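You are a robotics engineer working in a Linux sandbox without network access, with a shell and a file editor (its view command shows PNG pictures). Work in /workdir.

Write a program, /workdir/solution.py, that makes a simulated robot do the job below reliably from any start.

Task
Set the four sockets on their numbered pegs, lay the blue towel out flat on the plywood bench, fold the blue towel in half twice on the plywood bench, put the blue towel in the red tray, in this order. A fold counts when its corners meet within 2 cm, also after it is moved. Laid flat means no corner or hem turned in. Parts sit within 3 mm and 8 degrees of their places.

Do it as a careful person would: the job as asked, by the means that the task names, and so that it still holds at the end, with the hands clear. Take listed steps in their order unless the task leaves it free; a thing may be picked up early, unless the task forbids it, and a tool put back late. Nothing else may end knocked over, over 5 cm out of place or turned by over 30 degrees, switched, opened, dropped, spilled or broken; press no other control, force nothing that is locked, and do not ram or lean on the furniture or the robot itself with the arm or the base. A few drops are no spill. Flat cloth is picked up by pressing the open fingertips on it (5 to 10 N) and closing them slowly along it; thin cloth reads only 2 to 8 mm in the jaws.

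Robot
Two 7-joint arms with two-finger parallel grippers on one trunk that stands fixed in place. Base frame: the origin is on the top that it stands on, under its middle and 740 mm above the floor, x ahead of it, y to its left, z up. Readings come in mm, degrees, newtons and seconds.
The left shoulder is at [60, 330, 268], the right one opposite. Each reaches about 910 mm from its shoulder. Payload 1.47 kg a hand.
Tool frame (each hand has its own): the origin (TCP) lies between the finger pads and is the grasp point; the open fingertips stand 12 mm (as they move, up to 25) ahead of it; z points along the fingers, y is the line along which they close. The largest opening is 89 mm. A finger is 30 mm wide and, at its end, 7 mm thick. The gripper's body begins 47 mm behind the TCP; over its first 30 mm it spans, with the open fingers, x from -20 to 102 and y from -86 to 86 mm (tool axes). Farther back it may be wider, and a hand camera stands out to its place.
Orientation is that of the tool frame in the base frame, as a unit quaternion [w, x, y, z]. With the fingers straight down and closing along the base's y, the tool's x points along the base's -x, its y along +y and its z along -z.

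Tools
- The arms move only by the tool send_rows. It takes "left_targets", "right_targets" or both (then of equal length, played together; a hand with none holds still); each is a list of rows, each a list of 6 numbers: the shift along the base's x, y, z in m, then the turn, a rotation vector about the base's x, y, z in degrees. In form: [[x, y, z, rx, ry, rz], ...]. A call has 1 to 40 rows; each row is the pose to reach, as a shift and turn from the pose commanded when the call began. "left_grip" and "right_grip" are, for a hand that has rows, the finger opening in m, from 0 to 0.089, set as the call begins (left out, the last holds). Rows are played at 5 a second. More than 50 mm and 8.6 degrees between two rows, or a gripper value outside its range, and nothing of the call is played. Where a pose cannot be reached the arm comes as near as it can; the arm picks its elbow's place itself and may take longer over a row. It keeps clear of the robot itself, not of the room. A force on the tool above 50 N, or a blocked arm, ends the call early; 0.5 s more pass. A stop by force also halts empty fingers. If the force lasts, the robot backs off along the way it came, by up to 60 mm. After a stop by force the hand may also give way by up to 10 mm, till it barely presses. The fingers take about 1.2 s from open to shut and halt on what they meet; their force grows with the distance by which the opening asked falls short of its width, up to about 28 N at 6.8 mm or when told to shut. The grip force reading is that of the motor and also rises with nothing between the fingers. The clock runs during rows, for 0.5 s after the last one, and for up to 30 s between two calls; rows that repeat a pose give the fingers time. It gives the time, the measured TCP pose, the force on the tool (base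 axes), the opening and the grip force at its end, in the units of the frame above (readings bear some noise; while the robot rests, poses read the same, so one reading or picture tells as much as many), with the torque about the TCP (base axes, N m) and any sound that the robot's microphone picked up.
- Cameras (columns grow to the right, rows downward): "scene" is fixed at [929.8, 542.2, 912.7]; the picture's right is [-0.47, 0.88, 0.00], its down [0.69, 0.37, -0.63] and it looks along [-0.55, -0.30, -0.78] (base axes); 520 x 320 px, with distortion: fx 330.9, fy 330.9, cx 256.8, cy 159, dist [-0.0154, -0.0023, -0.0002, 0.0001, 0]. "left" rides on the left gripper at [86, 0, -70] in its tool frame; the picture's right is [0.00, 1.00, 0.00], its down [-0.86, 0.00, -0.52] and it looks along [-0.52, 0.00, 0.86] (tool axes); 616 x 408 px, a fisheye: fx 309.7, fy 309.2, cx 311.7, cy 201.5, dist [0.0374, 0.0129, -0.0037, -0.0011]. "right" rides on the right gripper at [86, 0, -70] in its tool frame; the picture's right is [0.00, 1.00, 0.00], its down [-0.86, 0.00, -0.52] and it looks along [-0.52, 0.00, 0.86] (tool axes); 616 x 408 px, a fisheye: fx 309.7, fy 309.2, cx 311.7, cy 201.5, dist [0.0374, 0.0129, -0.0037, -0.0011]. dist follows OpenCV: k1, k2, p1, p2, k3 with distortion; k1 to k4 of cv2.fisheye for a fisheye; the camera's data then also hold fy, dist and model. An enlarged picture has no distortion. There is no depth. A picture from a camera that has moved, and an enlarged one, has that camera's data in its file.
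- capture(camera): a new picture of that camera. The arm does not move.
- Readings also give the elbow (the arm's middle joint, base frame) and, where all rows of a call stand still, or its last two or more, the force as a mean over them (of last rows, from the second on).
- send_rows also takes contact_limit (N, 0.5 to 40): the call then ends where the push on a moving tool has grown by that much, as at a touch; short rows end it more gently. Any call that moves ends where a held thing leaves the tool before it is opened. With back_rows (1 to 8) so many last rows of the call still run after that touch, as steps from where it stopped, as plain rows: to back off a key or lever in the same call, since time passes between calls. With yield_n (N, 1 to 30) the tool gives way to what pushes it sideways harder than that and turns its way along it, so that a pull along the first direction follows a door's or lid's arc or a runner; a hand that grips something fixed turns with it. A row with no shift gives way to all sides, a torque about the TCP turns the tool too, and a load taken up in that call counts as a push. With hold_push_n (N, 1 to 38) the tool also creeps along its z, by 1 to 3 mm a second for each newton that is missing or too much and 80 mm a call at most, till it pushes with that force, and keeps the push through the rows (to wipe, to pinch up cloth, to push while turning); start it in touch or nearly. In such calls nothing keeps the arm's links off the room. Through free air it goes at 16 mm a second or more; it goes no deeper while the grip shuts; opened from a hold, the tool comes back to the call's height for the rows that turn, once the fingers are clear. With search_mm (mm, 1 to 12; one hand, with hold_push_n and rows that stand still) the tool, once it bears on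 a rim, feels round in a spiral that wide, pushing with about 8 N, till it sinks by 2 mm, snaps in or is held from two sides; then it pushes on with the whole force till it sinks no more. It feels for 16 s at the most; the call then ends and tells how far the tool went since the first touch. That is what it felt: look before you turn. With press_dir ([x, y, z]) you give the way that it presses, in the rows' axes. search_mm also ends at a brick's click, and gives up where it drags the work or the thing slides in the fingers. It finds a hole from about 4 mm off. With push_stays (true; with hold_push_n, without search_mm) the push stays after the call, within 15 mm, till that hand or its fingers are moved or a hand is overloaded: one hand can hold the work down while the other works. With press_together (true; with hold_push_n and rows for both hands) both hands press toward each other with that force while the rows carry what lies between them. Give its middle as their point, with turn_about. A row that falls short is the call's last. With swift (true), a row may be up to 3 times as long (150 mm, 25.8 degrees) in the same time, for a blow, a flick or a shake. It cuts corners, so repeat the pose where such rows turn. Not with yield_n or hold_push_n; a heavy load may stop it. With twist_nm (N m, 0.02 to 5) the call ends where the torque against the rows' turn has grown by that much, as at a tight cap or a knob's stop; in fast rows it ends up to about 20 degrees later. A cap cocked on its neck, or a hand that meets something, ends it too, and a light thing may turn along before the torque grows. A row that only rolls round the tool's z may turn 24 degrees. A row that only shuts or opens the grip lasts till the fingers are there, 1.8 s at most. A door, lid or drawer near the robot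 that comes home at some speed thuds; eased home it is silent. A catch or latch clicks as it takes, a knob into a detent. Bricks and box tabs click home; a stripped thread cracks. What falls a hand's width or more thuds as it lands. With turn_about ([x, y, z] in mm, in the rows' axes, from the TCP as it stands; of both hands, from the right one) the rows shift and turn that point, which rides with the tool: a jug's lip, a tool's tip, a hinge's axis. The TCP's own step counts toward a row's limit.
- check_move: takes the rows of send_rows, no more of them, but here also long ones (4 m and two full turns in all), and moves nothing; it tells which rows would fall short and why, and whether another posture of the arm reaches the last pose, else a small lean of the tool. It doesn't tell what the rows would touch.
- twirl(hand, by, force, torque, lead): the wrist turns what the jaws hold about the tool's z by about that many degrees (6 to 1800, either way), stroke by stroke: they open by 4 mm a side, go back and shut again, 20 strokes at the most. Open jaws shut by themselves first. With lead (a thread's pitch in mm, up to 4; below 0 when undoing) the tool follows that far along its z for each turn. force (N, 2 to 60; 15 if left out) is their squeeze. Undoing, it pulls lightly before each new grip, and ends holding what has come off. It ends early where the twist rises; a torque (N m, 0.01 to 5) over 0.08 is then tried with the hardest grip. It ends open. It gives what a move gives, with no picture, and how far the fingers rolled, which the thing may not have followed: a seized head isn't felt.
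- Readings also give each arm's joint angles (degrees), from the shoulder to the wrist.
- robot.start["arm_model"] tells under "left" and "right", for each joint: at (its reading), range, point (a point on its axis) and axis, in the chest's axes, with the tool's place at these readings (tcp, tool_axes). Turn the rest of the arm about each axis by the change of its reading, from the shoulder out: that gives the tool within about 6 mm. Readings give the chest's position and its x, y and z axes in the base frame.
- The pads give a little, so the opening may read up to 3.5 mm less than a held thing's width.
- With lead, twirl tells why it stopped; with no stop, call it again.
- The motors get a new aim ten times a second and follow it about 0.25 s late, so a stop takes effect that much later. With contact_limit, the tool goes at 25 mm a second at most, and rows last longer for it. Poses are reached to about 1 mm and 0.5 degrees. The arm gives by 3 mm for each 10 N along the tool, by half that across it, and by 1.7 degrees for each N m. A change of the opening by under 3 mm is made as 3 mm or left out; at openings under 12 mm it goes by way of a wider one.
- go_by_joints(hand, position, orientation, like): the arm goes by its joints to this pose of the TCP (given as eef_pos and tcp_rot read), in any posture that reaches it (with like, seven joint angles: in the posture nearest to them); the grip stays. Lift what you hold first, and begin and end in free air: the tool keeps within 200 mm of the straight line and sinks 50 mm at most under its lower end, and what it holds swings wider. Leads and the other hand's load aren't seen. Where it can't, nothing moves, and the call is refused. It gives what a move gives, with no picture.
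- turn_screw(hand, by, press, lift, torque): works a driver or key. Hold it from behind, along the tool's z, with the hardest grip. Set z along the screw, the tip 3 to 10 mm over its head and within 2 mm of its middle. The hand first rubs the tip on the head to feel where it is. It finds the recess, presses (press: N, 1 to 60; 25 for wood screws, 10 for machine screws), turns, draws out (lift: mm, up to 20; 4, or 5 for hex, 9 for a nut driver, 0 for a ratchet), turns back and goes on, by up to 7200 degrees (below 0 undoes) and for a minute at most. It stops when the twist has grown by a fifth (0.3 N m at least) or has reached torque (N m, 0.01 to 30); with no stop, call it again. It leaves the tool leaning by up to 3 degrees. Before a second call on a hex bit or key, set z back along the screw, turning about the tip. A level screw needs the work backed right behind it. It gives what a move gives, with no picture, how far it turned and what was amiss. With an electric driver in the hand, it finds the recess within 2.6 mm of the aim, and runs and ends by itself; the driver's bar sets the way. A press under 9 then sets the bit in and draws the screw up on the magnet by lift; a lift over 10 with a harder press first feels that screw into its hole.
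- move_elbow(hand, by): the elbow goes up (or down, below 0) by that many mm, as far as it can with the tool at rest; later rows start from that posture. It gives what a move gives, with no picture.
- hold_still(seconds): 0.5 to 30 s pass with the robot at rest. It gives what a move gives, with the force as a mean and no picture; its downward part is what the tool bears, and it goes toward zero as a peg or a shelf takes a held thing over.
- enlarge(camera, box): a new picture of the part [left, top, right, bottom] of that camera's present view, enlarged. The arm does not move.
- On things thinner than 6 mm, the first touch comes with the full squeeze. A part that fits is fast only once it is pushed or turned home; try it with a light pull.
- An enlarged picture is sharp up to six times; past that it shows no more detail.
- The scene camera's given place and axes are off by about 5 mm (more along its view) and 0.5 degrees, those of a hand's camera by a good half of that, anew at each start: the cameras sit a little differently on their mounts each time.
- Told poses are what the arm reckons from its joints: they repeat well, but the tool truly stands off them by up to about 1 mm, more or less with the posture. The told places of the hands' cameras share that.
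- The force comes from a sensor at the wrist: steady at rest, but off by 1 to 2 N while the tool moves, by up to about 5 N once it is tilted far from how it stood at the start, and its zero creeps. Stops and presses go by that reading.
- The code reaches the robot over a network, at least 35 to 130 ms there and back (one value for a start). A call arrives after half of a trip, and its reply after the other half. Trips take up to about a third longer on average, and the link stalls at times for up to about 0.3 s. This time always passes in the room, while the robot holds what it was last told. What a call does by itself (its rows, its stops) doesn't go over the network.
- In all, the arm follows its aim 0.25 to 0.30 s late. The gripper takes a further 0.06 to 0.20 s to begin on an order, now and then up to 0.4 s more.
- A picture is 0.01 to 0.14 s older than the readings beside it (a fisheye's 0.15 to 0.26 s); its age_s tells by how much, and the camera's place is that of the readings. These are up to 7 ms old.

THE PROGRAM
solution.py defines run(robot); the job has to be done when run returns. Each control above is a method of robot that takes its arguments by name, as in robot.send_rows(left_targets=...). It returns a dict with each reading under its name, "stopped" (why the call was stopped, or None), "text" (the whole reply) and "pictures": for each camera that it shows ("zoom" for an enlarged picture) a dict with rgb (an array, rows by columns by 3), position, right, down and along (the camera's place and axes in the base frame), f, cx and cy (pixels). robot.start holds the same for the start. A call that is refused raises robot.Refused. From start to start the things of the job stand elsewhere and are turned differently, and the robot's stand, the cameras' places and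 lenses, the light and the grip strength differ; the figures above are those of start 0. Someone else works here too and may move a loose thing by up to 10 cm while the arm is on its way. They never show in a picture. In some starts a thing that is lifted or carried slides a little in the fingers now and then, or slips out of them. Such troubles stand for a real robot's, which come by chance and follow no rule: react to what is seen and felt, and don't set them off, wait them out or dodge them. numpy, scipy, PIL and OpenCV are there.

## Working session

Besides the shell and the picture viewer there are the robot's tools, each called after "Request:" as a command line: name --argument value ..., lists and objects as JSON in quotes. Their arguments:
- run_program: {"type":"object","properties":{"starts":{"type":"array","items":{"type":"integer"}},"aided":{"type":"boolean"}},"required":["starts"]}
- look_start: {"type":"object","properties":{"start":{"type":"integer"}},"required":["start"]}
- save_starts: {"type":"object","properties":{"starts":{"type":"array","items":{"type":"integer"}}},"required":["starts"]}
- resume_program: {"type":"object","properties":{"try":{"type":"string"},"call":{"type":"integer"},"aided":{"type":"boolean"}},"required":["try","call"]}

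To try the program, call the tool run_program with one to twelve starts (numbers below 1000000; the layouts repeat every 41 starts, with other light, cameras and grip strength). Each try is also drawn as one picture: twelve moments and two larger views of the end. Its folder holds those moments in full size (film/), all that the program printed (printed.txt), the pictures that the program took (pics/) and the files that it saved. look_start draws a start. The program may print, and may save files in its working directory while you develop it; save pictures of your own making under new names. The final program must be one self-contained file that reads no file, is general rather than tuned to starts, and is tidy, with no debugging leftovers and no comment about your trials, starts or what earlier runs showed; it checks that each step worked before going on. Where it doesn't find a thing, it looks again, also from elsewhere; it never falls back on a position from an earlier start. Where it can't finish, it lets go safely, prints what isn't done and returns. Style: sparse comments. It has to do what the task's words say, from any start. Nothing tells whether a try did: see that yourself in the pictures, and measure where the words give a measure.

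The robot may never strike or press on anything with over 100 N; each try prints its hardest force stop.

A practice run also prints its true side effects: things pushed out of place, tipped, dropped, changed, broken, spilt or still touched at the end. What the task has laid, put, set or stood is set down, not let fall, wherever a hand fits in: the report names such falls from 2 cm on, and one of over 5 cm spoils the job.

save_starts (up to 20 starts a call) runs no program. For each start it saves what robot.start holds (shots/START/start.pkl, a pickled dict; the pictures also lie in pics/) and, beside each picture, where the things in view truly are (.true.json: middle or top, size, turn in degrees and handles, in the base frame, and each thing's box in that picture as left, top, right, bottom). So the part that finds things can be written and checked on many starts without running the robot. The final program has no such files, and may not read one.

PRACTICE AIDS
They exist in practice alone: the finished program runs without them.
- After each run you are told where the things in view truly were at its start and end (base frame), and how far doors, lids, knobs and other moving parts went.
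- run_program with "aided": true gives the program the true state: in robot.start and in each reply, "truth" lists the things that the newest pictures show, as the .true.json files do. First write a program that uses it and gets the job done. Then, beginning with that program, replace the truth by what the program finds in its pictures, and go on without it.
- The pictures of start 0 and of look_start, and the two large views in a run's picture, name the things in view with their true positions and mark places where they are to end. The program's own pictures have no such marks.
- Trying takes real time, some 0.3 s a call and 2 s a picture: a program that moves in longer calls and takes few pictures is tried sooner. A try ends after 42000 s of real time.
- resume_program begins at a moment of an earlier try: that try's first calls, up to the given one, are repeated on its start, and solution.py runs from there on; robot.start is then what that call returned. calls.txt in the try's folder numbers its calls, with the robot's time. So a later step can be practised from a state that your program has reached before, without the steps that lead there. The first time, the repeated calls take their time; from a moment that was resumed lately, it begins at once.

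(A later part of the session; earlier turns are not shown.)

```bash
cd /workdir && cat src/towel.py
```

```text
HOVER = 150.0
PINCH, SCOOP, BITE = 36.0, 55.0, 42.0


def on_tips(xy, z, yaw, lean=(0.0, 0.0)):
    """The pose that has the shut fingertips at this place."""
    p = pose(xy, z, yaw, lean)
    p[:3] += swing(p[4:]).apply(24 * UP)
    return p


def tips_of(p):
    return p[:3] - swing(p[4:]).apply(24 * UP)


def shifted(p, by):
    return p + np.r_[by, 0, 0, 0, 0]


class Spot:
    """A place to take hold, the heading along which the jaws close there, and that in which the cloth runs off.

    From a closer view, update tells where the place has got to."""

    def __init__(self, xy, closing, inward=0.0, update=None, opening=PINCH, corner=False):
        self.xy, self.closing, self.inward = xy, closing, inward
        self.update, self.opening, self.corner = update, opening, corner

    @classmethod
    def on_hem(cls, sheet, hem, along=42.0):
        xy = hem.spot(along)
        return cls(xy, heading(hem.along), heading(hem.tip.inward), lambda seen: xy + sheet.slide(seen, xy),
                   corner=along < 50)

    @classmethod
    def anywhere(cls, xy, closing, inward):
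        def update(seen):
            if seen.depth(xy) < 8:
                raise Trouble("the towel does not lie as expected")
            return xy

        return cls(xy, closing, inward, update)


class ClothHands:
    """Pinching, hanging and laying, with the choice of where."""

    def __init__(self, worker):
        self.worker, self.arms, self.eyes, self.bench = worker, worker.arms, worker.eyes, worker.bench
        self.holding = {}
        self.spoilt = []

    def map_room(self, tray):
        def inside(mask):
            return (ndimage.distance_transform_edt(mask) - ndimage.distance_transform_edt(~mask)) * bench.grid.step

        bench = self.bench
        xy = bench.grid.points()[..., :2]
        bench.relief = np.maximum(130.0 * ndimage.binary_dilation(bench.wall), 30.0 * (abs(tray.gap(xy) + 2) < 9))
        free = ~bench.wall & (tray.gap(xy) > 0) & (bench.rail.gap(xy) > 0) & (np.linalg.norm(xy, axis=2) > 55)
        for hand in HANDS:
            free &= np.linalg.norm(xy - self.arms.shoulder[hand][:2], axis=2) > 68
        self.room, self.clear = inside(free & bench.top), inside(free)
        cells = xy[::4, ::4][self.room[::4, ::4] > 10]
        self.cells = cells[self.awkward("left", cells) + self.awkward("right", cells) < 40]
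        self.centre = self.cells[np.argmin(self.cramped(self.cells, 250) / 20 + self.awkward_pair(
            self.cells + [0, 230], self.cells - [0, 230]))]

    def cramped(self, xy, margin):
        return (np.maximum(0, margin - self.bench.lookup(self.room, xy)) / 10) ** 2

    def hemmed_in(self, xy, margin):
        """As cramped, but beyond the bench's edge there is room."""
        return (np.maximum(0, margin - self.bench.lookup(self.clear, xy)) / 10) ** 2

    def awkward(self, hand, xy):
        """A quick guess at the strain of working at these places."""
        own, apart = (np.linalg.norm(xy - self.arms.shoulder[h][:2], axis=-1) for h in (hand, other(hand)))
        return ((np.maximum(0, 300 - own) / 45) ** 2 + (np.maximum(0, own - 540) / 55) ** 2
                + (np.maximum(0, 300 - apart) / 30) ** 2 + (np.maximum(0, 130 - xy[..., 0]) / 30) ** 2)

    def awkward_pair(self, a, b):
        sine = (a - b)[..., 1] / np.linalg.norm(a - b, axis=-1)
        return np.minimum(self.awkward("left", a) + self.awkward("right", b) + 2 * (1 - sine) ** 4,
                          self.awkward("left", b) + self.awkward("right", a) + 2 * (1 + sine) ** 4)

    def aloft(self, hand, xy, z, yaw):
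        """The fingertips at this place, as nearly down as the arm's length allows."""
        out = self.arms.outward(hand, xy)
        sense = 1 if self.arms.stretch(hand, on_tips(xy, z, yaw)) > 400 else -1
        for lean in range(0, 64, 3):
            p = on_tips(xy, max(z, 7 + lean / 4), yaw, sense * lean * out)
            if 190 < self.arms.stretch(hand, p) < 610:
                break
        return p

    def facing(self, hand, xy, inward):
        """The yaw at which the held cloth runs off in this direction, as far as the wrist allows."""
        middle = self.arms.azimuth(hand, xy)
        return middle + np.clip(wrap(inward - self.holding[hand].inward - middle), -115, 115)

    def toil(self, hand, p, opening=PINCH):
        """The strain of a pose; without bound where the hand would touch something other than the bench."""
        points = p[:3] + tool_rot(p).apply(hand_points(opening))
        height = self.bench.height(points[:, :2], margin=6, cloth=0)
        return math.inf if ((height > 0) & (points[:, 2] < height + 5)).any() else self.arms.strain(hand, p)

    def pinches(self, hand, spot):
        """Cost and pose of each way for this hand to take hold there."""
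        options = []
        for turn, pitch in itertools.product((90, -90), (0,) if spot.opening == SCOOP else (0, -12, -24, 12, 24)):
            yaw = self.arms.easy_yaw(hand, spot.xy, spot.closing + turn)
            p = on_tips(spot.xy + np.sign(pitch) * 8 * toward(yaw), abs(pitch) / 4, yaw, pitch * toward(yaw))
            cost = self.toil(hand, p, spot.opening) + abs(pitch) / 15 + 5 * sum(dist(p, old) < 14 for old in self.spoilt)
            if cost < math.inf:
                options.append((cost, p))
        return sorted(options, key=lambda o: o[0])

    def singles(self, hands, spot, cost=0.0):
        return [(cost + more, {hand: (p, spot)}) for hand in hands for more, p in self.pinches(hand, spot)]

    def pairings(self, first, second):
        for a, b in (HANDS, HANDS[::-1]):
            crossing = 2 * (1 - self.worker.side(a) * unit(first.xy - second.xy)[1]) ** 4
            for (cost, p), (more, q) in itertools.product(self.pinches(a, first), self.pinches(b, second)):
                yield cost + more + crossing + (max(0, 45 - hand_gap(p, q)) / 8) ** 2, {a: (p, first), b: (q, second)}

    def hover(self, p):
        return raised(p, HOVER - p[2])

    def approach(self, grips):
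        """Brings the hands, one after the other, over their pinches if the way down is open."""
        arms = self.arms
        for order in itertools.permutations(grips):
            ways = {hand: [arms.aim[hand]] for hand in grips}
            for hand in order:
                for p in arms.way(hand, self.hover(grips[hand][0]), TRAVEL):
                    for h in grips:
                        ways[h].append(p if h == hand else ways[h][-1])
            if arms.possible({h: ways[h] + [grips[h][0]] for h in grips}):
                for hand in order:
                    p, spot = grips[hand]
                    arms.move(hand, *arms.way(hand, self.hover(p), TRAVEL), grip=spot.opening)
                return True
        return False

    def reach(self, options):
        """Approaches the cheapest option that works; each is a cost and, hand by hand, a pose and its spot."""
        options = sorted(options, key=lambda o: o[0])[:8]
        for afresh in (False, True):
            for hand in HANDS:
                if hand not in self.holding and (afresh or self.arms.astray(hand)):
                    self.worker.park(hand)
            for _, grips in options:
                for hand in HANDS:
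                    if hand not in grips and hand not in self.holding:
                        self.worker.park(hand)
                if self.approach(grips):
                    return grips
        raise Trouble("the towel is out of reach")

    def glance(self, hand):
        return Sheet(self.bench, [self.eyes.look(hand)], self.arms.aim[hand], half=300, step=1.0)

    def peek(self, hand, xy, closing):
        """The towel round this place and its plainly seen corners; the view is widest along the closing heading."""
        options = []
        for turn in (0, 30, -30, 60, -60):
            spot = Spot(xy, closing + turn)
            for cost, p in self.pinches(hand, spot):
                options.append((cost + abs(turn) / 8, {hand: (shifted(p, -30 * toward(p[3])), spot)}))
        self.reach(options)
        sheet = self.glance(hand)
        return sheet, [t for t in sheet.tips if all(dist(t.xy, xy) > 10 for xy in sheet.hidden)]

    def take(self, options):
        grips = self.reach(options)
        for hand, (p, spot) in grips.items():
            self.spoilt.append(p)
            p = shifted(p, spot.update(self.glance(hand)) - spot.xy)
            self.arms.move(hand, self.hover(p))
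            self.holding[hand] = copy.copy(spot)
            self.holding[hand].inward -= p[3]
            (self.scoop if spot.opening == SCOOP else self.pinch)(hand, p, spot)
            if self.arms.width(hand) < 0.7:
                raise Trouble("the pinch is empty")
            self.spoilt.pop()
        return grips

    def touch(self, hand, p):
        self.arms.move(hand, raised(p, 16))
        halt = self.arms.attempt({hand: [raised(p, -5)]}, contact_limit=4)
        if not halt or "reach" in halt:
            raise Trouble("the fingers met nothing")

    def pinch(self, hand, p, spot):
        self.touch(hand, p)
        self.arms.grip(hand, 0, rows=2, hold_push_n=7, press_dir=[0, 0, -1])
        if self.arms.width(hand) < 0.7:
            self.arms.move(hand, raised(p, 16), grip=spot.opening + 8)
            self.touch(hand, p)
            self.arms.grip(hand, 0, rows=2, hold_push_n=10, press_dir=[0, 0, -1])

    def scoop(self, hand, p, spot):
        """The inner finger pins the layers, the outer one sweeps their edges up against it."""
        arms, inward = self.arms, toward(spot.inward)
        self.touch(hand, p + np.r_[0, 0, 0, 0, 3 * inward])
        p = raised(arms.aim[hand], -2)
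        arms.move(hand, p)
        for opening in (46, 38, 29, 21, 12, 0):
            step = shifted(p, (SCOOP - max(opening, 6)) / 2 * inward)
            arms.send({hand: [raised(step, fingertip(opening) - fingertip(SCOOP))]}, {hand: opening})

    def line(self):
        """Middle, heading and length of the line from the right fingertips to the left."""
        a, b = (tips_of(self.arms.aim[hand])[:2] for hand in HANDS)
        return (a + b) / 2, 90 + wrap(heading(a - b) - 90), dist(a, b)

    def abreast(self, stations, turns):
        """Way points of both hands; a station is a line's middle, heading, length and height."""
        return {hand: [self.aloft(hand, middle + self.worker.side(hand) * span / 2 * toward(angle), z, angle + turns[hand])
                       for middle, angle, span, z in stations] for hand in HANDS}

    def turns(self):
        return {hand: self.arms.aim[hand][3] - self.line()[1] for hand in HANDS}

    def hoist(self, z, longest, untwist=False):
        """Lifts what both hands hold and pulls it taut. Gives the span."""
        arms, turns = self.arms, self.turns()
        middle, angle, span = self.line()
        if untwist:
            turns = {h: self.facing(h, arms.aim[h], angle + 90 + 90 * self.worker.side(h)) - angle for h in HANDS}
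        for share in (0, 0.3, 0.6, 1):
            stations = [(middle + share * u ** 2 * (self.centre - middle), angle, span - 6, u * z) for u in (1 / 3, 2 / 3, 1)]
            taut = self.abreast([(stations[-1][0], angle, longest, z)], turns)
            ways = self.abreast(stations, turns)
            if arms.possible({hand: ways[hand] + taut[hand] for hand in HANDS}):
                break
        else:
            raise Trouble("the towel cannot be lifted there")
        arms.follow(ways, speed=130)

        def tension():
            return (arms.force("right") - arms.force("left"))[:2] @ toward(angle) / 2

        slack = tension()
        for _ in range(4):
            if not arms.attempt(taut, contact_limit=2.2) or tension() > slack + 1.3:
                break
        self.check_hold()
        return self.line()[2]

    def check_hold(self):
        if min(self.arms.width(hand) for hand in self.holding) < 0.5:
            raise Trouble("the towel slipped")

    def descent(self, hang, drag, last=7):
        """How far short of its end and how high the held edge goes while a hanging sheet is laid."""
        taut = [(hang * u ** 2 + drag * (0.6 * u ** 3 + 0.4 * u), hang * u) for u in (0.85, 0.65, 0.45, 0.25)]
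        return [(hang + drag + 45, hang + 22), *taut, (0, last)]

    def lay_places(self, shape, span, drag, sides, onward):
        """Where to lay a hanging sheet: cost, middle and heading of the held line, direction of travel."""
        cover = np.linspace(np.linspace(shape[0], shape[1], 5), np.linspace(shape[3], shape[2], 5), 6).reshape(-1, 2)
        places = []
        for angle, side in itertools.product(range(0, 181, 10), sides):
            e = toward(angle)
            n = side * across(e)

            def place(s, t):
                return self.cells + s * e - t * n

            cost = np.max([self.cramped(place(s, t), 40) + self.hemmed_in(place(s, t + drag), 10) / 3 for s, t in cover], 0)
            cost[cost > 40] = math.inf
            for back, weight in ((0, 1), (cover[:, 1].max() + drag + 45, 0.15)):
                cost += weight * (self.awkward("left", place(span / 2, back)) + self.awkward("right", place(-span / 2, back)))
            cost += 2 * (1 - e[1]) ** 4 + onward(place)
            for _ in range(2):
                best = int(np.argmin(cost))
                places.append((cost[best], self.cells[best], angle, n))
                cost = cost + 99 * (np.linalg.norm(self.cells - self.cells[best], axis=1) < 35)
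        return sorted(places, key=lambda p: p[0])

    def lay(self, shape, drag, sides, onward, last=7):
        """Draws what hangs between the hands down on the bench; shape is its outline along and behind the held line."""
        arms, turns = self.arms, self.turns()
        middle, angle_now, span = self.line()
        hang = max(t for _, t in shape)
        options = []
        for cost, end, angle, n in self.lay_places(shape, span, drag, sides, onward)[:30]:
            down = [(end - back * n, angle, span - 3, z) for back, z in self.descent(hang, drag, last)]
            over = [(middle + s * (down[0][0] - middle), angle_now + s * (angle - angle_now), *down[0][2:])
                    for s in (0.25, 0.5, 0.75, 1)]
            over, down = self.abreast(over, turns), self.abreast(down, turns)
            cost += sum(max(self.toil(hand, p) for p in down[hand]) for hand in HANDS)
            options.append((cost + abs(angle - angle_now) / 60, (end, angle, n), over, down))
        for cost, place, over, down in sorted(options, key=lambda o: o[0]):
            if cost < math.inf and arms.possible({hand: over[hand] + down[hand] for hand in HANDS}):
                arms.follow(over, speed=140)
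                arms.wait(0.5)
                self.check_hold()
                arms.follow(down, speed=110)
                return place
        raise Trouble("there is no room for the towel")

    def release(self, hands):
        hands = list(hands)
        for hand in hands:
            del self.holding[hand]
        self.arms.grip(hands, 30)
        self.arms.attempt({hand: [raised(self.arms.aim[hand], 100)] for hand in hands})

    def unpinch(self):
        """Lands the two held corners tip outward, opens the pinches while pressing, and draws the hem taut."""
        arms, out = self.arms, {hand: self.worker.side(hand) * toward(self.line()[1]) for hand in HANDS}
        arms.follow({h: [raised(shifted(arms.aim[h], -s * out[h]), -z) for s, z in ((10, 16), (17, 25))] for h in HANDS}, speed=60)
        for hand in HANDS:
            arms.attempt({hand: [raised(arms.aim[hand], -12)]}, contact_limit=4)
        self.holding = {}
        arms.send({h: [raised(arms.aim[h], -2.4)] * 4 for h in HANDS}, {h: 40 for h in HANDS})
        arms.attempt({h: [shifted(arms.aim[h], 34 * out[h])] for h in HANDS}, speed=50)
        arms.attempt({h: [raised(arms.aim[h], 100)] for h in HANDS})

    def stroke(self, spot, way):
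        """Draws the cloth along the bench with shut fingertips."""
        options = [(cost + self.toil(hand, shifted(p, way), 0), {hand: (p, spot)})
                   for hand in HANDS for cost, p in self.pinches(hand, spot)]
        (hand, (p, _)), = self.reach(options).items()
        p = shifted(p, spot.update(self.glance(hand)) - spot.xy)
        self.arms.move(hand, self.hover(p))
        self.touch(hand, p)
        p = raised(self.arms.aim[hand], -1)
        self.arms.attempt({hand: [p, shifted(p, way)]}, speed=60)
        self.arms.move(hand, self.hover(self.arms.aim[hand]))

    def smooth_out(self, hand, way):
        """Lets go of a scooped edge, strokes it out and presses it down."""
        arms = self.arms
        del self.holding[hand]
        arms.grip(hand, 28)
        arms.move(hand, raised(shifted(arms.aim[hand], (BITE + 2) * way), -1), speed=50)
        arms.attempt({hand: [raised(arms.aim[hand], -14)]}, contact_limit=6)
        arms.move(hand, raised(arms.aim[hand], 80), speed=100)

    def pat(self, hand, xy, closing):
        """Presses the cloth down with shut fingertips."""
        (p, _), = self.reach(self.singles([hand], Spot(xy, closing, opening=0))).values()
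        self.arms.move(hand, raised(p, 16))
        self.arms.attempt({hand: [raised(p, -5)]}, contact_limit=8)
        self.arms.move(hand, self.hover(p))

    def trail(self, hand, turn=0):
        """Hangs the towel from one hand and draws its lowest end along the bench. Gives about where that is, and the way."""
        arms, free, side = self.arms, other(hand), self.worker.side(hand)
        self.worker.park(free)
        options, now = [], tips_of(arms.aim[hand])
        high = 60 * self.holding[hand].corner
        stations = (-170, 535), (-110, 470), (40, 350), (265, 260 + high), (285, 190 + high)
        for angle in range(15 * side, 180 * side, 15 * side):
            d = toward(angle)
            cost = sum(self.cramped(self.cells + t * d, room)
                       for t, room in ((-140, 50), (-50, 100), (60, 100), (170, 60), (250, 10)))
            cost += self.awkward(free, self.cells) + self.awkward(hand, self.cells + 285 * d) / 3 + 3 * (1 - abs(d[1])) ** 2
            cost += (np.maximum(0, np.linalg.norm(self.cells - 170 * d - arms.shoulder[hand][:2], axis=1) - 480) / 50) ** 2
            tail = self.cells[np.argmin(cost)]
            middle = arms.azimuth(hand, tail + 50 * d)
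            yaw = self.facing(hand, tail + 50 * d, angle + 180) + turn
            yaw -= 180 * np.sign(yaw - middle) * (abs(yaw - middle) > 116)
            way = [self.aloft(hand, now, max(now[2], 200), arms.aim[hand][3])]
            way += [self.aloft(hand, tail + t * d, z, yaw) for t, z in stations]
            options.append((cost.min() + max(self.toil(hand, p) for p in way[1:]) / 3, tail, d, way))
        for cost, tail, d, way in sorted(options, key=lambda o: o[0])[:8]:
            if cost < math.inf and arms.possible({hand: way}):
                arms.move(hand, *way[:2], speed=200)
                arms.wait(1)
                self.check_hold()
                arms.move(hand, *way[2:], speed=130)
                return tail, d
        raise Trouble("there is no room for the towel")

    def find_end(self, hand, tail, d):
        """The trailed towel as the other hand sees it, and the tip at its end."""
        xy = tail - 20 * d
        for _ in range(3):
            try:
                sheet, tips = self.peek(other(hand), xy, heading(d))
                end = sheet.line[np.argmin(sheet.line @ d)]
            except Trouble:
                tips, end = [], tail + 110 * d
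            tips = [tip for tip in tips if (tip.xy - end) @ d < 25]
            if (end - tail) @ d > 60 and self.arms.aim[hand][2] > 170:
                self.arms.move(hand, self.aloft(hand, tail + 305 * d, 100, self.arms.aim[hand][3]), speed=130)
            elif tips and all(dist(tips[0].xy, spot) > 45 for spot in sheet.hidden):
                return sheet, min(tips, key=lambda tip: tip.xy @ d)
            xy = end + 20 * d
        raise Trouble("the towel's end is not in sight")

    def take_end(self, hand):
        """Takes the hanging towel's lowest corner with the other hand; one that lands folded is trailed anew."""
        free = other(hand)
        turns = (0, 90, -45, 45, -90) if self.holding[hand].corner else (0, 90, -45)
        for turn in turns:
            tail, d = self.trail(hand, turn)
            self.check_hold()
            try:
                sheet, tip = self.find_end(hand, tail, d)
                options = []
                for hem in sheet.hems([tip], 7.5 if turn in turns[:2] else 10):
                    options += [(cost + max(0, 110 - hem.free) / 15 + (grips[free][0][3] / 100) ** 2, grips)
                                for cost, grips in self.singles([free], Spot.on_hem(sheet, hem))]
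                if turn == turns[-1]:
                    xy = min(tip.xy + 95 * np.array([tip.inward, d]), key=lambda xy: -sheet.depth(xy))
                    options += self.singles([free], Spot.anywhere(xy, heading(d), heading(d)), 25)
                if options:
                    return self.take(options)
            except Trouble:
                if free in self.holding:
                    self.release([free])
        raise Trouble("no corner was found")

    def put_down(self, hand):
        """Lowers this hand's hold to the bench, a little toward the open, and lets go."""
        p = self.arms.aim[hand]
        xy = tips_of(p)[:2] + 50 * unit(self.centre - p[:2])
        floor = self.bench.height(xy + Grid((0, 0), 60, 15).points()[..., :2], cloth=0).max()
        if tips_of(p)[2] > floor + 35:
            self.arms.attempt({hand: [self.aloft(hand, xy, floor + 30, p[3])]}, speed=150)
        self.release([hand])

    def keep_one(self):
        """After a mishap: lets go with all but one hand that still has the towel aloft, and names it."""
        arms = self.arms
        aloft = [hand for hand in self.holding if arms.width(hand) > 0.5 and arms.pos(hand)[2] > 90]
        for hand in [hand for hand in self.holding if hand not in aloft[:1]]:
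            self.release([hand])
        return aloft[0] if aloft else None

    def let_go(self):
        """Puts down whatever is still held, in the open."""
        hand = self.keep_one()
        if hand:
            with contextlib.suppress(Trouble):
                self.trail(hand)
            self.put_down(hand)
        for hand in HANDS:
            self.arms.withdraw(hand, HOVER)
```

```bash
cd /workdir && cat src/folder.py
```

```text
SIZES_FOLDED = ((LONG, SHORT), (SHORT, LONG / 2), (LONG / 2, SHORT / 2))
EXTRA = 16


class TowelFolder:
    def __init__(self, worker):
        self.worker, self.arms, self.eyes, self.bench = worker, worker.arms, worker.eyes, worker.bench
        self.hands = ClothHands(worker)
        self.creases = []
        self.strokes = self.spreads = 0

    def do_all(self):
        self.begin()
        hand = None
        for _ in range(40):
            try:
                if hand:
                    self.gather(hand)
                if self.advance(self.look()):
                    return
                hand = None
            except Trouble:
                hand = None if hand else self.hands.keep_one()
                if not hand:
                    self.hands.let_go()
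        raise Trouble("the towel is not " + ("laid out and folded", "folded twice", "in the tray")[len(self.creases)])

    def advance(self, sheet):
        """Checks how the towel lies and takes the next step; a spoilt fold is undone. Tells whether all is done."""
        while self.creases and sheet.misfit(*SIZES_FOLDED[len(self.creases)]) > 16:
            self.creases.pop()
        if len(self.creases) == 2:
            if self.tray.gap(sheet.line).max() < 0:
                return True
            self.stow(sheet)
        elif self.creases:
            self.fold_over(sheet)
        elif sheet.flat():
            self.fold_up(sheet)
        elif self.strokes < 3 and sheet.pleat():
            self.pull_out(sheet, *sheet.pleat())
        elif self.spreads < 4 and self.long_hems(sheet):
            self.spread(sheet)
        else:
            self.gather(*self.hands.take(self.first_holds(sheet)))
        return False

    def begin(self):
        bench, pictures = self.bench, self.worker.survey(VIEWS)
        bench.draw(pictures)
        if not bench.tray.any():
            raise Trouble("the tray was not found")
        self.tray = Tray(pictures, bench.grid.xy(np.argwhere(bench.tray).mean(0)[::-1]))
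        self.hands.map_room(self.tray)
        cells = np.argwhere(bench.cloth)[:, ::-1]
        self.near = bench.grid.xy(cells.mean(0)) if len(cells) else self.hands.centre
        self.axis = toward(90)
        self.eyes.learn_scene()

    def overhead(self, xy, z):
        arms, options = self.arms, []
        for hand, yaw, pitch in itertools.product(HANDS, range(-180, 180, 15), (16, 30, 44)):
            back = 63 + (pitch - 16) * (z + 70) / 55
            p = pitched(xy - back * toward(yaw), z, arms.easy_yaw(hand, xy, yaw), pitch)
            cost = arms.strain(hand, p) + 6 * (toward(yaw) @ self.axis) ** 2 + dist(arms.aim[hand][:2], xy) / 400
            if cost < math.inf:
                options.append((cost + (pitch - 16) / 3, hand, p))
        for afresh in (False, True):
            for _, hand, p in sorted(options, key=lambda o: o[0])[:10]:
                self.worker.park(other(hand))
                if afresh or arms.astray(hand):
                    self.worker.park(hand)
                way = [arms.here(hand, z=max(arms.aim[hand][2], TRAVEL)), p]
                if arms.possible({hand: way}):
                    arms.move(hand, *way, grip=OPEN)
                    return self.eyes.look(hand)
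        raise Trouble("there is no view of the towel")

    def look(self):
        pictures, xy = [], self.near
        for _ in range(4):
            pictures.append(self.overhead(xy, 400 - 70 * len(self.creases)))
            sheet = Sheet(self.bench, pictures, self.near)
            self.near, self.axis = sheet.middle, sheet.axis
            if not len(sheet.hidden):
                break
            xy = (sheet.middle + sheet.hidden[len(sheet.hidden) // 2]) / 2
        return sheet

    def lay(self, shape, drag, sides, onward, last=7):
        end, angle, n = self.hands.lay(shape, drag, sides, onward, last)
        self.near, self.axis = end - np.mean([t for _, t in shape]) * n, toward(angle)
        return n

    def first_holds(self, sheet):
        """Well inside the outline, since a pinch at a tucked edge would crease it for good."""
        hands, reach = self.hands, np.linalg.norm(sheet.line - sheet.middle, axis=1).max()
        places = [(tip.xy + 70 * tip.inward, heading(tip.inward), (reach - dist(tip.xy, sheet.middle)) / 8) for tip in sheet.tips]
        places += [(xy, heading(sheet.axis), 12) for xy in sheet.middle + np.outer([-50, 0, 50], sheet.axis)]
        for (xy, inward, cost), turn in itertools.product(places, (90, 45, -45, 0)):
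            if self.bench.lookup(self.bench.top, xy + Grid((0, 0), 25, 25).points()[..., :2]).all():
                cost += max(0, 35 - sheet.depth(xy)) / 2 + abs(90 - abs(turn)) / 45
                yield from hands.singles(HANDS, Spot.anywhere(xy, inward + turn, inward), cost)

    def gather(self, hand):
        """From one hold by way of two opposite corners to a long hem."""
        hands = self.hands
        self.creases, self.spreads = [], 0
        for _ in range(5):
            hands.take_end(hand)
            if all(spot.corner for spot in hands.holding.values()) and hands.hoist(290, 510, untwist=True) > 395:
                break
            hands.put_down(hand)
            hand = other(hand)
        else:
            raise Trouble("no two corners were found")

        def onward(place):
            return sum(hands.awkward_pair(place(s * 215, 0), place(-s * 75, 205)) for s in (1, -1)) / 2

        half = hands.line()[2] / 2
        self.take_peak(self.lay([(half + 25, -15), (120, 250), (-120, 250), (-half - 25, -15)], 50, (1, -1), onward))

    def take_peak(self, n):
        """The towel lies doubled along the held diagonal. One hand goes on to the far end of the other's long hem."""
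        hands, (middle, angle, _) = self.hands, self.hands.line()
        peaks = {hand: middle + 90 * self.worker.side(hand) * toward(angle) - 200 * n for hand in HANDS}
        scene = self.eyes.look("scene")
        cover = clothy(scene).astype(np.float32) - woody(scene)
        hand = min(HANDS, key=lambda h: hands.awkward(h, peaks[h]) / 20 - scene.sample(Grid(peaks[h], 30, 6).points(), cover).mean())
        kept = tips_of(self.arms.aim[other(hand)])[:2]
        hands.release([hand])
        sheet, tips = hands.peek(hand, peaks[hand] - 25 * n, angle)
        hems = [hem for hem in sheet.hems(tips) if 345 < dist(hem.tip.xy, kept) < 460 and hem.along @ unit(kept - hem.tip.xy) > 0.85]
        hem = min(hems, key=lambda hem: hem.tip.xy @ n, default=None)
        if hem is None or (middle - hem.tip.xy) @ n < 120:
            hands.release([other(hand)])
            return
        hands.take(hands.singles([hand], Spot.on_hem(sheet, hem)))
        self.lay_open(hem, 7)
        hands.release(HANDS)

    def long_hems(self, sheet):
        """Cost, hem and two holds for each long hem with a sound corner. A hold keeps well off a doubled corner."""
        hems, options = sheet.hems(sheet.tips), []
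        for hem in hems if sheet.area > 0.5 * LONG * SHORT else ():
            twin = next((h for h in hems if h.along @ hem.along < -0.95 and dist(h.tip.xy, hem.place(LONG - 10, 0)) < 35), None)
            if twin or 330 < hem.free < 475:
                far = Spot.on_hem(sheet, twin) if twin else Spot.on_hem(sheet, hem, min(LONG - 100, hem.free - 50))
                cost = hem.tip.flaw / 4 + (twin.tip.flaw / 4 if twin else 6 + (LONG - hem.free) / 40)
                options.append((cost, hem, Spot.on_hem(sheet, hem), far))
        return options

    def spread(self, sheet):
        """Lays the towel out from near the two ends of a long hem."""
        hands, ways = self.hands, self.long_hems(sheet)
        self.spreads += 1
        grips = hands.take((cost + more / 2, grips) for cost, _, *spots in ways for more, grips in hands.pairings(*spots))
        hem, far = next((hem, far) for _, hem, _, far in ways if any(far is spot for _, spot in grips.values()))
        self.lay_open(hem, 30 if far.corner else 7)
        hands.unpinch() if far.corner else hands.release(HANDS)

    def lay_open(self, hem, last):
        """The held hem leads, so that it is not turned over."""
        hands = self.hands
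        side = -np.sign(across(toward(hands.line()[1])) @ hem.inside)
        hands.hoist(310, 440)

        def onward(place):
            return hands.awkward_pair(place(0, 5), place(0, 265)) + hands.awkward_pair(place(180, 265), place(-180, 265)) / 4

        self.lay([(225, -16), (225, 278), (-225, 278), (-225, -16)], 70, [side], onward, last)
        self.strokes = 0

    def pull_out(self, sheet, tip, way):
        """Draws a corner to its place."""
        self.strokes += 1
        xy = tip.xy + 27 * tip.inward
        spot = Spot(xy, heading(tip.inward), update=lambda seen: xy + sheet.slide(seen, xy), opening=0)
        self.hands.stroke(spot, way + 3 * unit(way))

    def side_spot(self, sheet, ends, inward, inset, closing, opening=PINCH, share=0.5):
        """Inside the side between these corners."""
        def update(seen):
            a, b = (seen.tip_near(xy, 16).xy for xy in tips)
            return seen.nearest(a + share * (b - a)) + inset * inward

        tips = [sheet.tip_near(xy, 30).xy for xy in ends]
        return Spot(update(sheet), heading(inward) + closing, heading(inward), update, opening)

    def fold_up(self, sheet):
        """Lifts the towel by the line across its length and lays the two halves down together."""
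        hands, sides = self.hands, sheet.corners().reshape(2, 2, 2)
        d = unit((sides[1] - sides[0]).mean(0))
        hands.take(hands.pairings(self.side_spot(sheet, sides[0], d, 18, 90), self.side_spot(sheet, sides[1], -d, 18, 90)))
        hang, half = LONG / 2 - 12, SHORT / 2
        hands.hoist(hang + 30, SHORT - 20)

        def onward(place):
            fold = np.minimum(*(hands.awkward(h, place(115, 115)) + hands.awkward(h, place(-115, 115)) for h in HANDS))
            return fold + np.minimum(*(hands.awkward(self.tray_hand(), place(s * 73, 190)) for s in (1, -1)))

        self.creases.append(self.lay([(half, -10), (half, hang), (-half, hang), (-half, -10)], 40, (1, -1), onward))
        hands.release(HANDS)

    def fold_over(self, sheet):
        """Carries the middle of one side over to the opposite one."""
        arms, hands, corners = self.arms, self.hands, sheet.corners()
        if (corners[0] - corners[3]) @ self.creases[0] > 0:
            corners = corners[::-1]
        options = []
        for ends, far in itertools.permutations((corners[[0, 3]], corners[[1, 2]])):
            n = unit((far - ends).mean(0))
            spot = self.side_spot(sheet, ends, n, BITE - SCOOP / 2, 0, SCOOP, 0.45)
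            later = hands.awkward(self.tray_hand(), far[0] - 73 * n + 30 * self.creases[0])
            options += [(cost + later + hands.toil(hand, shifted(p, 270 * n)), {hand: (p, spot)})
                        for hand in HANDS for cost, p in hands.pinches(hand, spot)]
        (hand, (p, spot)), = hands.take(options).items()
        n, start = toward(spot.inward), tips_of(arms.aim[hand])[:2]
        span = (sheet.nearest(spot.xy + SHORT * n) - sheet.nearest(spot.xy)) @ n - 2 * BITE + EXTRA
        arc = (0.08, 35), (0.26, 72), (0.5, 85), (0.74, 70), (0.92, 35), (1, 9)
        arms.move(hand, *(on_tips(start + u * span * n, z, p[3]) for u, z in arc), speed=110)
        hands.smooth_out(hand, n)
        self.creases.append(-n)
        self.near, self.axis = sheet.middle + SHORT / 4 * n, self.creases[0]

    def find_tray(self):
        tray = Tray([self.overhead(self.tray.middle, 380)], self.tray.middle)
        if tray.sure and max(dist(tray.middle, self.tray.middle), 2 * abs(wrap(tray.yaw - self.tray.yaw, 180))) > 10:
            self.tray = tray
            self.hands.map_room(tray)

    def tray_hand(self):
        return min(HANDS, key=lambda hand: self.hands.awkward(hand, self.tray.middle))

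    def stow(self, sheet):
        """Takes the packet by one end and draws it down into the tray."""
        self.find_tray()
        arms, hands, hand = self.arms, self.hands, self.tray_hand()
        corners = sheet.corners()
        ends = corners[np.argsort(STOW_END * corners @ self.creases[0])[:2]]
        inward = unit(corners.mean(0) - ends.mean(0))
        spot, hang = self.side_spot(sheet, ends, inward, BITE - SCOOP / 2, 0, SCOOP), LONG / 2 - BITE + 8

        def ways(p):
            """Cost, direction and way points of laying it along the tray, the held end leading."""
            options = []
            for n in (toward(self.tray.yaw), -toward(self.tray.yaw)):
                yaw = arms.easy_yaw(hand, self.tray.middle, p[3] + heading(n) - heading(-inward))
                down = [hands.aloft(hand, self.tray.middle + (60 - back) * n, z + 6, yaw) for back, z in hands.descent(hang, 40)]
                options.append((max(hands.toil(hand, q, 30) for q in down + [shifted(down[-1], 44 * n)]), n, down))
            return sorted(options, key=lambda o: o[0])

        hands.take((cost + ways(p)[0][0], {hand: (p, spot)}) for cost, p in hands.pinches(hand, spot))
        p = arms.aim[hand]
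        for cost, n, down in ways(p):
            over = [raised(shifted(p, 30 * inward), 100), raised(shifted(p, 120 * inward), hang + 65), raised(down[0], 40)]
            if cost < math.inf and arms.possible({hand: over + down}):
                arms.move(hand, *over, speed=130)
                arms.wait(1)
                hands.check_hold()
                arms.move(hand, *down, speed=100)
                hands.smooth_out(hand, n)
                self.near, self.axis, self.creases[0] = self.tray.middle, n, -STOW_END * n
                return
        raise Trouble("the tray is out of reach")


STOW_END = 1
```

```bash
cd /workdir && cat src/cloth.py; cat exp/e44.py exp/p.py exp/e30.py exp/full.py exp/e42.py
```

```text
LONG, SHORT = 450.0, 292.0
TRAY = np.array([310.0, 240.0])


class Tip:
    """A corner of an outline, from the stretch of outline round it."""

    def __init__(self, line, index):
        self.xy = line[index]
        self.ways = [line.take(index + sense * np.arange(240), 0, mode="wrap") for sense in (1, -1)]
        arms = [way[4:31] for way in self.ways]
        self.sides = [unit(arm[-8:].mean(0) - arm[:8].mean(0)) for arm in arms]
        self.inward = unit(self.sides[0] + self.sides[1])
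        self.angle = (heading(self.sides[1]) - heading(self.sides[0])) % 360
        self.flaw = abs(self.angle - 90) / 4 + max(
            np.abs((arm - self.xy) @ across(side)).max() for arm, side in zip(arms, self.sides))


class Hem:
    """One side of a square corner, as far as it is seen to run straight."""

    def __init__(self, tip, side):
        self.tip, self.way = tip, tip.ways[side]
        k = 25
        while k < 228 and unit(self.way[k + 10] - self.way[k]) @ unit(self.way[k] - tip.xy) > 0.87:
            k += 1
        self.along, self.free = unit(self.way[k] - tip.xy), dist(self.way[k + 3], tip.xy)
        self.inside = across(self.along) * (1 - 2 * side)

    def place(self, along, inside):
        return self.tip.xy + along * self.along + inside * self.inside

    def spot(self, along):
        """Just inside the hem, this far from the corner."""
        return self.way[np.argmin(abs((self.way[:int(self.free / 2) + 8] - self.tip.xy) @ self.along - along))] + 16 * self.inside


class Sheet:
    """The towel's outline as seen from above, counter-clockwise in steps of 2 mm."""

    def __init__(self, bench, pictures, near, z=2.0, half=480, step=2.0):
        grid = Grid(near, half, step)
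        points = grid.points(z)
        blue, best = np.zeros(grid.shape, np.float32), np.zeros(grid.shape)
        for picture in pictures:
            cloth = clothy(picture)
            clear = (cloth | woody(picture) | dyed(picture, 0)).astype(np.uint8)
            clear = cv2.morphologyEx(clear, cv2.MORPH_CLOSE, np.ones((7, 7)))
            clear[:235 if picture.model == "fisheye" else None] = 1
            weight = (picture.sample(points, clear.astype(np.float32)) > 0.99) / np.linalg.norm(points - picture.pos, axis=2)
            blue = np.where(weight > best, picture.sample(points, cloth.astype(np.float32)), blue)
            best = np.maximum(best, weight)
        mask = (blue > 0.5) & ~bench.lookup(bench.wall, points)
        mask = cv2.morphologyEx(mask.astype(np.uint8), cv2.MORPH_CLOSE, np.ones((3, 3)))
        contours = cv2.findContours(mask, cv2.RETR_EXTERNAL, cv2.CHAIN_APPROX_NONE)[0]
        contours = [c for c in contours if cv2.contourArea(c) * step ** 2 > 1200 and bench.lookup(bench.top, grid.xy(c)).any()]
        if not contours:
            raise Trouble("the towel is not in sight")
        contour = max(contours, key=cv2.contourArea)[::-1, 0]
        hidden = cv2.dilate((best == 0).astype(np.uint8), np.ones((5, 5)), borderValue=1)[contour[:, 1], contour[:, 0]]
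        self.hidden = grid.xy(contour[hidden > 0])
        line = ndimage.gaussian_filter1d(grid.xy(contour), 1.0, axis=0, mode="wrap")
        line = np.r_[line, line[:1]]
        run = np.r_[0, np.cumsum(np.linalg.norm(np.diff(line, axis=0), axis=1))]
        self.line = np.column_stack([np.interp(np.arange(0, run[-1], 2), run, v) for v in line.T])
        self.polygon = self.line.astype(np.float32)
        self.area = cv2.contourArea(self.polygon)
        box = cv2.boxPoints(cv2.minAreaRect(self.polygon)).astype(float)
        self.box = box if dist(box[0], box[1]) > dist(box[1], box[2]) else np.roll(box, 1, 0)
        self.middle, self.axis = box.mean(0), unit(self.box[1] - self.box[0])

        a, b = (np.roll(self.line, k, 0) - self.line for k in (-14, 14))
        angles = (np.arctan2(b[:, 1], b[:, 0]) - np.arctan2(a[:, 1], a[:, 0])) % (2 * math.pi)
        sharp = (angles == ndimage.minimum_filter1d(angles, 21, mode="wrap")) & (angles < 2.45)
        self.tips = [Tip(self.line, i) for i in np.flatnonzero(sharp)]

    def depth(self, xy):
        """How far inside the outline a point lies."""
        return cv2.pointPolygonTest(self.polygon, (float(xy[0]), float(xy[1])), True)

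    def nearest(self, xy):
        return self.line[np.argmin(np.linalg.norm(self.line - xy, axis=1))]

    def tip_near(self, xy, within):
        tip = min(self.tips, key=lambda t: dist(t.xy, xy), default=None)
        if tip is None or dist(tip.xy, xy) > within:
            raise Trouble("the towel does not lie as expected")
        return tip

    def slide(self, seen, xy):
        """By how much the outline round xy lies elsewhere in a later view."""
        points, tree = self.line[np.linalg.norm(self.line - xy, axis=1) < 70], spatial.cKDTree(seen.line)
        shift = np.zeros(2)
        for _ in range(40):
            gaps, nearest = tree.query(points + shift)
            shift += np.average(seen.line[nearest] - points - shift, 0, 1 / (8 + gaps))
        if np.median(gaps) > 4 or np.linalg.norm(shift) > 30:
            raise Trouble("the towel does not lie as expected")
        return shift

    def hems(self, tips, flaw=10):
        hems = [Hem(tip, side) for tip in tips if tip.flaw < flaw for side in (0, 1)]
        return [hem for hem in hems if hem.free > 56]

    def corners(self):
        """The points of the outline that reach farthest into the corners of its box."""
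        ways = [unit(unit(c - self.box[i - 1]) + unit(c - self.box[i - 3])) for i, c in enumerate(self.box)]
        return np.array([self.line[np.argmax(self.line @ way)] for way in ways])

    def frame(self, length, width):
        """The corners of the rectangle of this size that fits best, minding stray corners little."""
        seen, weights = self.corners() @ [1, 1j], np.ones(4)
        ideal = (np.array([-1, 1, 1, -1]) * length + 1j * np.array([-1, -1, 1, 1]) * width) / 2
        for _ in range(20):
            shape = ideal - np.average(ideal, weights=weights)
            turn = (weights * seen * shape.conj()).sum()
            fit = np.average(seen, weights=weights) + shape * turn / abs(turn)
            weights = 1 / (abs(fit - seen) + 4)
        return np.column_stack([fit.real, fit.imag])

    def misfit(self, length, width):
        """By how much the outline departs from a rectangle of this size."""
        frame = self.frame(length, width)
        local = (self.line - frame.mean(0)) @ np.array([unit(frame[1] - frame[0]), unit(frame[3] - frame[0])]).T
        rim = (abs(local) - [length / 2, width / 2]).max(1)
        return float(max(np.linalg.norm(frame - self.corners(), axis=1).max(), abs(rim).max()))

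    def flat(self):
        """Whether it has the towel's full size, with no corner cut off."""
        return self.misfit(LONG, SHORT) < 12 and self.area > 0.955 * LONG * SHORT

    def pleat(self):
        """Where all four corners show: the one that lies farthest short of its place, and the way there."""
        tips = [min(self.tips, key=lambda t: dist(t.xy, xy), default=None) for xy in self.corners()]
        if self.area < 0.86 * LONG * SHORT or any(t is None or t.flaw > 14 for t in tips):
            return None
        ways = self.frame(LONG, SHORT) - [t.xy for t in tips]
        options = [(tip, way) for tip, way in zip(tips, ways) if tip.flaw < 10 and 8 < -way @ tip.inward < 90]
        return max(options, key=lambda o: np.linalg.norm(o[1]), default=None)


class Tray:
    """The rectangle that best parts red from plywood."""

    def __init__(self, pictures, near):
        grid = Grid(near, 360, 3)
        red = sum(p.sample(grid.points(24), dyed(p, 0).astype(np.float32) - woody(p)) for p in pictures)
        offsets = Grid((0, 0), 225, 3).points()[..., :2]
        best = -math.inf
        for yaw in range(0, 180, 2):
            self.middle, self.yaw = np.zeros(2), yaw
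            gap = self.gap(offsets)
            score = cv2.filter2D(red, -1, -np.sign(gap) * np.where(abs(gap) < 20, 1, 0.2 * (gap < 0)))
            if score.max() > best:
                best, found = score.max(), (grid.xy(np.unravel_index(score.argmax(), score.shape)[::-1]), yaw)
        self.middle, self.yaw = found
        self.sure = best > 1500

    def gap(self, xy):
        """How far outside the rim these points lie."""
        e = toward(self.yaw)
        return (abs((xy - self.middle) @ np.array([e, across(e)]).T) - TRAY / 2).max(-1)
def both(A, f): return {h: f(h, A.aim[h]) for h in HANDS}
def see(A, tag, half=70):
    if SEE:
        for h in HANDS: raw(A, h, half)
    gaps(A, "RES " + tag)
def spread2(F, s, pair, kind):
    A, H = F.arms, F.hands; C = corners(A)[:, :2]
    tips = [s.tip_near(C[k], 60) for k in pair]; spots = []
    for t, u in (tips, tips[::-1]):
        lg, sh = sorted((Hem(t, 0), Hem(t, 1)), key=lambda h: -h.along @ unit(u.xy - t.xy))
        if kind == "S1": sp = Spot.on_hem(s, sh)
        elif kind[:2] == "S7":
            xy = t.xy + float(kind[3:]) * t.inward
            sp = Spot(xy, heading(t.inward), heading(t.inward), lambda seen, xy=xy: xy + s.slide(seen, xy))
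        else:
            xy = t.xy + 19 * lg.along + (BITE - SCOOP / 2) * lg.inside
            sp = Spot(xy, heading(lg.inside), heading(lg.inside), lambda seen, xy=xy: xy + s.slide(seen, xy), SCOOP)
        spots.append(sp)
    H.take(H.pairings(*spots)); log("RES widths", [A.width(h) for h in HANDS])
    side = -np.sign(across(toward(H.line()[1])) @ lg.inside)
    H.hoist(310, 440); log("RES span", H.line()[2]); gaps(A, "RES hang")
    if SEE: snap(A, at(H.line()[0], 170), 300)
    def onward(place):
        return H.awkward_pair(place(0, 5), place(0, 265)) + H.awkward_pair(place(180, 265), place(-180, 265)) / 4
    if kind == "S1":
        n = F.lay([(225, -50), (225, 255), (-225, 255), (-225, -50)], 70, [side], onward, 48); see(A, "low")
        A.follow(both(A, lambda h, p: [raised(shifted(p, -a * n), -z) for a, z in ((18, 22), (40, 43))]), speed=60); see(A, "landed")
        A.follow(both(A, lambda h, p: [shifted(p, 62 * n)]), speed=60); see(A, "taut")
        for h in HANDS: A.attempt({h: [raised(A.aim[h], -12)]}, contact_limit=4)
        H.holding = {}
        A.send(both(A, lambda h, p: [raised(p, -2.4)] * 4), {h: 40 for h in HANDS})
        A.attempt(both(A, lambda h, p: [shifted(p, 20 * n)]), speed=60); see(A, "drawn")
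    elif kind[:2] == "S7":
        n = F.lay([(225, -30), (225, 262), (-225, 262), (-225, -30)], 70, [side], onward, 26); see(A, "low")
        out = {h: H.worker.side(h) * toward(H.line()[1]) for h in HANDS}
        A.follow(both(A, lambda h, p: [raised(shifted(p, -a * (out[h] + 0.3 * n)), -z) for a, z in ((10, 13), (17, 21))]), speed=60); see(A, "landed")
        A.follow(both(A, lambda h, p: [shifted(p, 14 * out[h] + 18 * n)]), speed=60)
        for h in HANDS: A.attempt({h: [raised(A.aim[h], -12)]}, contact_limit=4)
        H.holding = {}
        A.send(both(A, lambda h, p: [raised(p, -2.4)] * 4), {h: 40 for h in HANDS})
        A.attempt(both(A, lambda h, p: [shifted(p, 14 * (n + out[h]))]), speed=60); see(A, "drawn")
    else:
        n = F.lay([(225, -40), (225, 255), (-225, 255), (-225, -40)], 70, [-side], onward, 8); see(A, "low")
        H.holding = {}; A.grip(HANDS, 28); see(A, "open")
        A.follow(both(A, lambda h, p: [raised(shifted(p, (BITE + 2) * n), -1)]), speed=50); see(A, "swept")
        for h in HANDS: A.attempt({h: [raised(A.aim[h], -14)]}, contact_limit=6)
    A.attempt(both(A, lambda h, p: [raised(p, 100)]))
def run(robot):
    F = start_towel(robot)
    for pair, kind in PLAN:
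        spread2(F, F.look(), pair, kind)
    F.look()
SEE = True; PLAN = [((2, 3), "S7 38"), ((0, 1), "S7 38"), ((2, 3), "S1")]
def _step(cls, *names):
    for name in names:
        def w(f, name=name):
            def g(self, *a, **k):
                log(f"[{self.arms.now['t']} #{_n[0]}] STEP {name}")
                try:
                    return f(self, *a, **k)
                except Trouble as e:
                    log(f"[{self.arms.now['t']} #{_n[0]}] TROUBLE in {name}: {e}"); raise
            return g
        setattr(cls, name, w(cls.__dict__[name]))
_step(TowelFolder, "gather", "take_peak", "spread", "pull_out", "fold_up", "fold_over", "stow"); _step(ClothHands, "pat", "trail", "unpinch")
def _watch(cls, *names):
    for name in names:
        def w(f, name=name):
            def g(self, *a, **k):
                try:
                    return f(self, *a, **k)
                except Trouble as e:
                    log(f"[{self.arms.now['t']} #{_n[0]}] TROUBLE in {name}: {e}"); raise
            return g
        setattr(cls, name, w(cls.__dict__[name]))
_watch(TowelFolder, "look"); _watch(ClothHands, "take", "find_end"); _watch(SocketSetter, "step")
_look3 = TowelFolder.look
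def _look4(self):
    if self.arms.now["t"] > TMAX: raise SystemError("late")
    return _look3(self)
TowelFolder.look = _look4
TMAX = 9999
TMAX = 620
def run(robot):
    W = Worker(robot)
    try:
        SocketSetter(W).set_all()
        log(f"[{W.arms.now['t']} #{_n[0]}] STEP sockets done")
        TowelFolder(W).do_all()
        log("STEP DONE")
    except (Trouble, SystemError) as e:
        log("TROUBLE end", e); print("TROUBLE", e)
    log("END", W.arms.now["t"])
def run(robot):
    F = start_towel(robot); A = F.arms
    for k in range(6):
        if F.advance(F.look()): break
```

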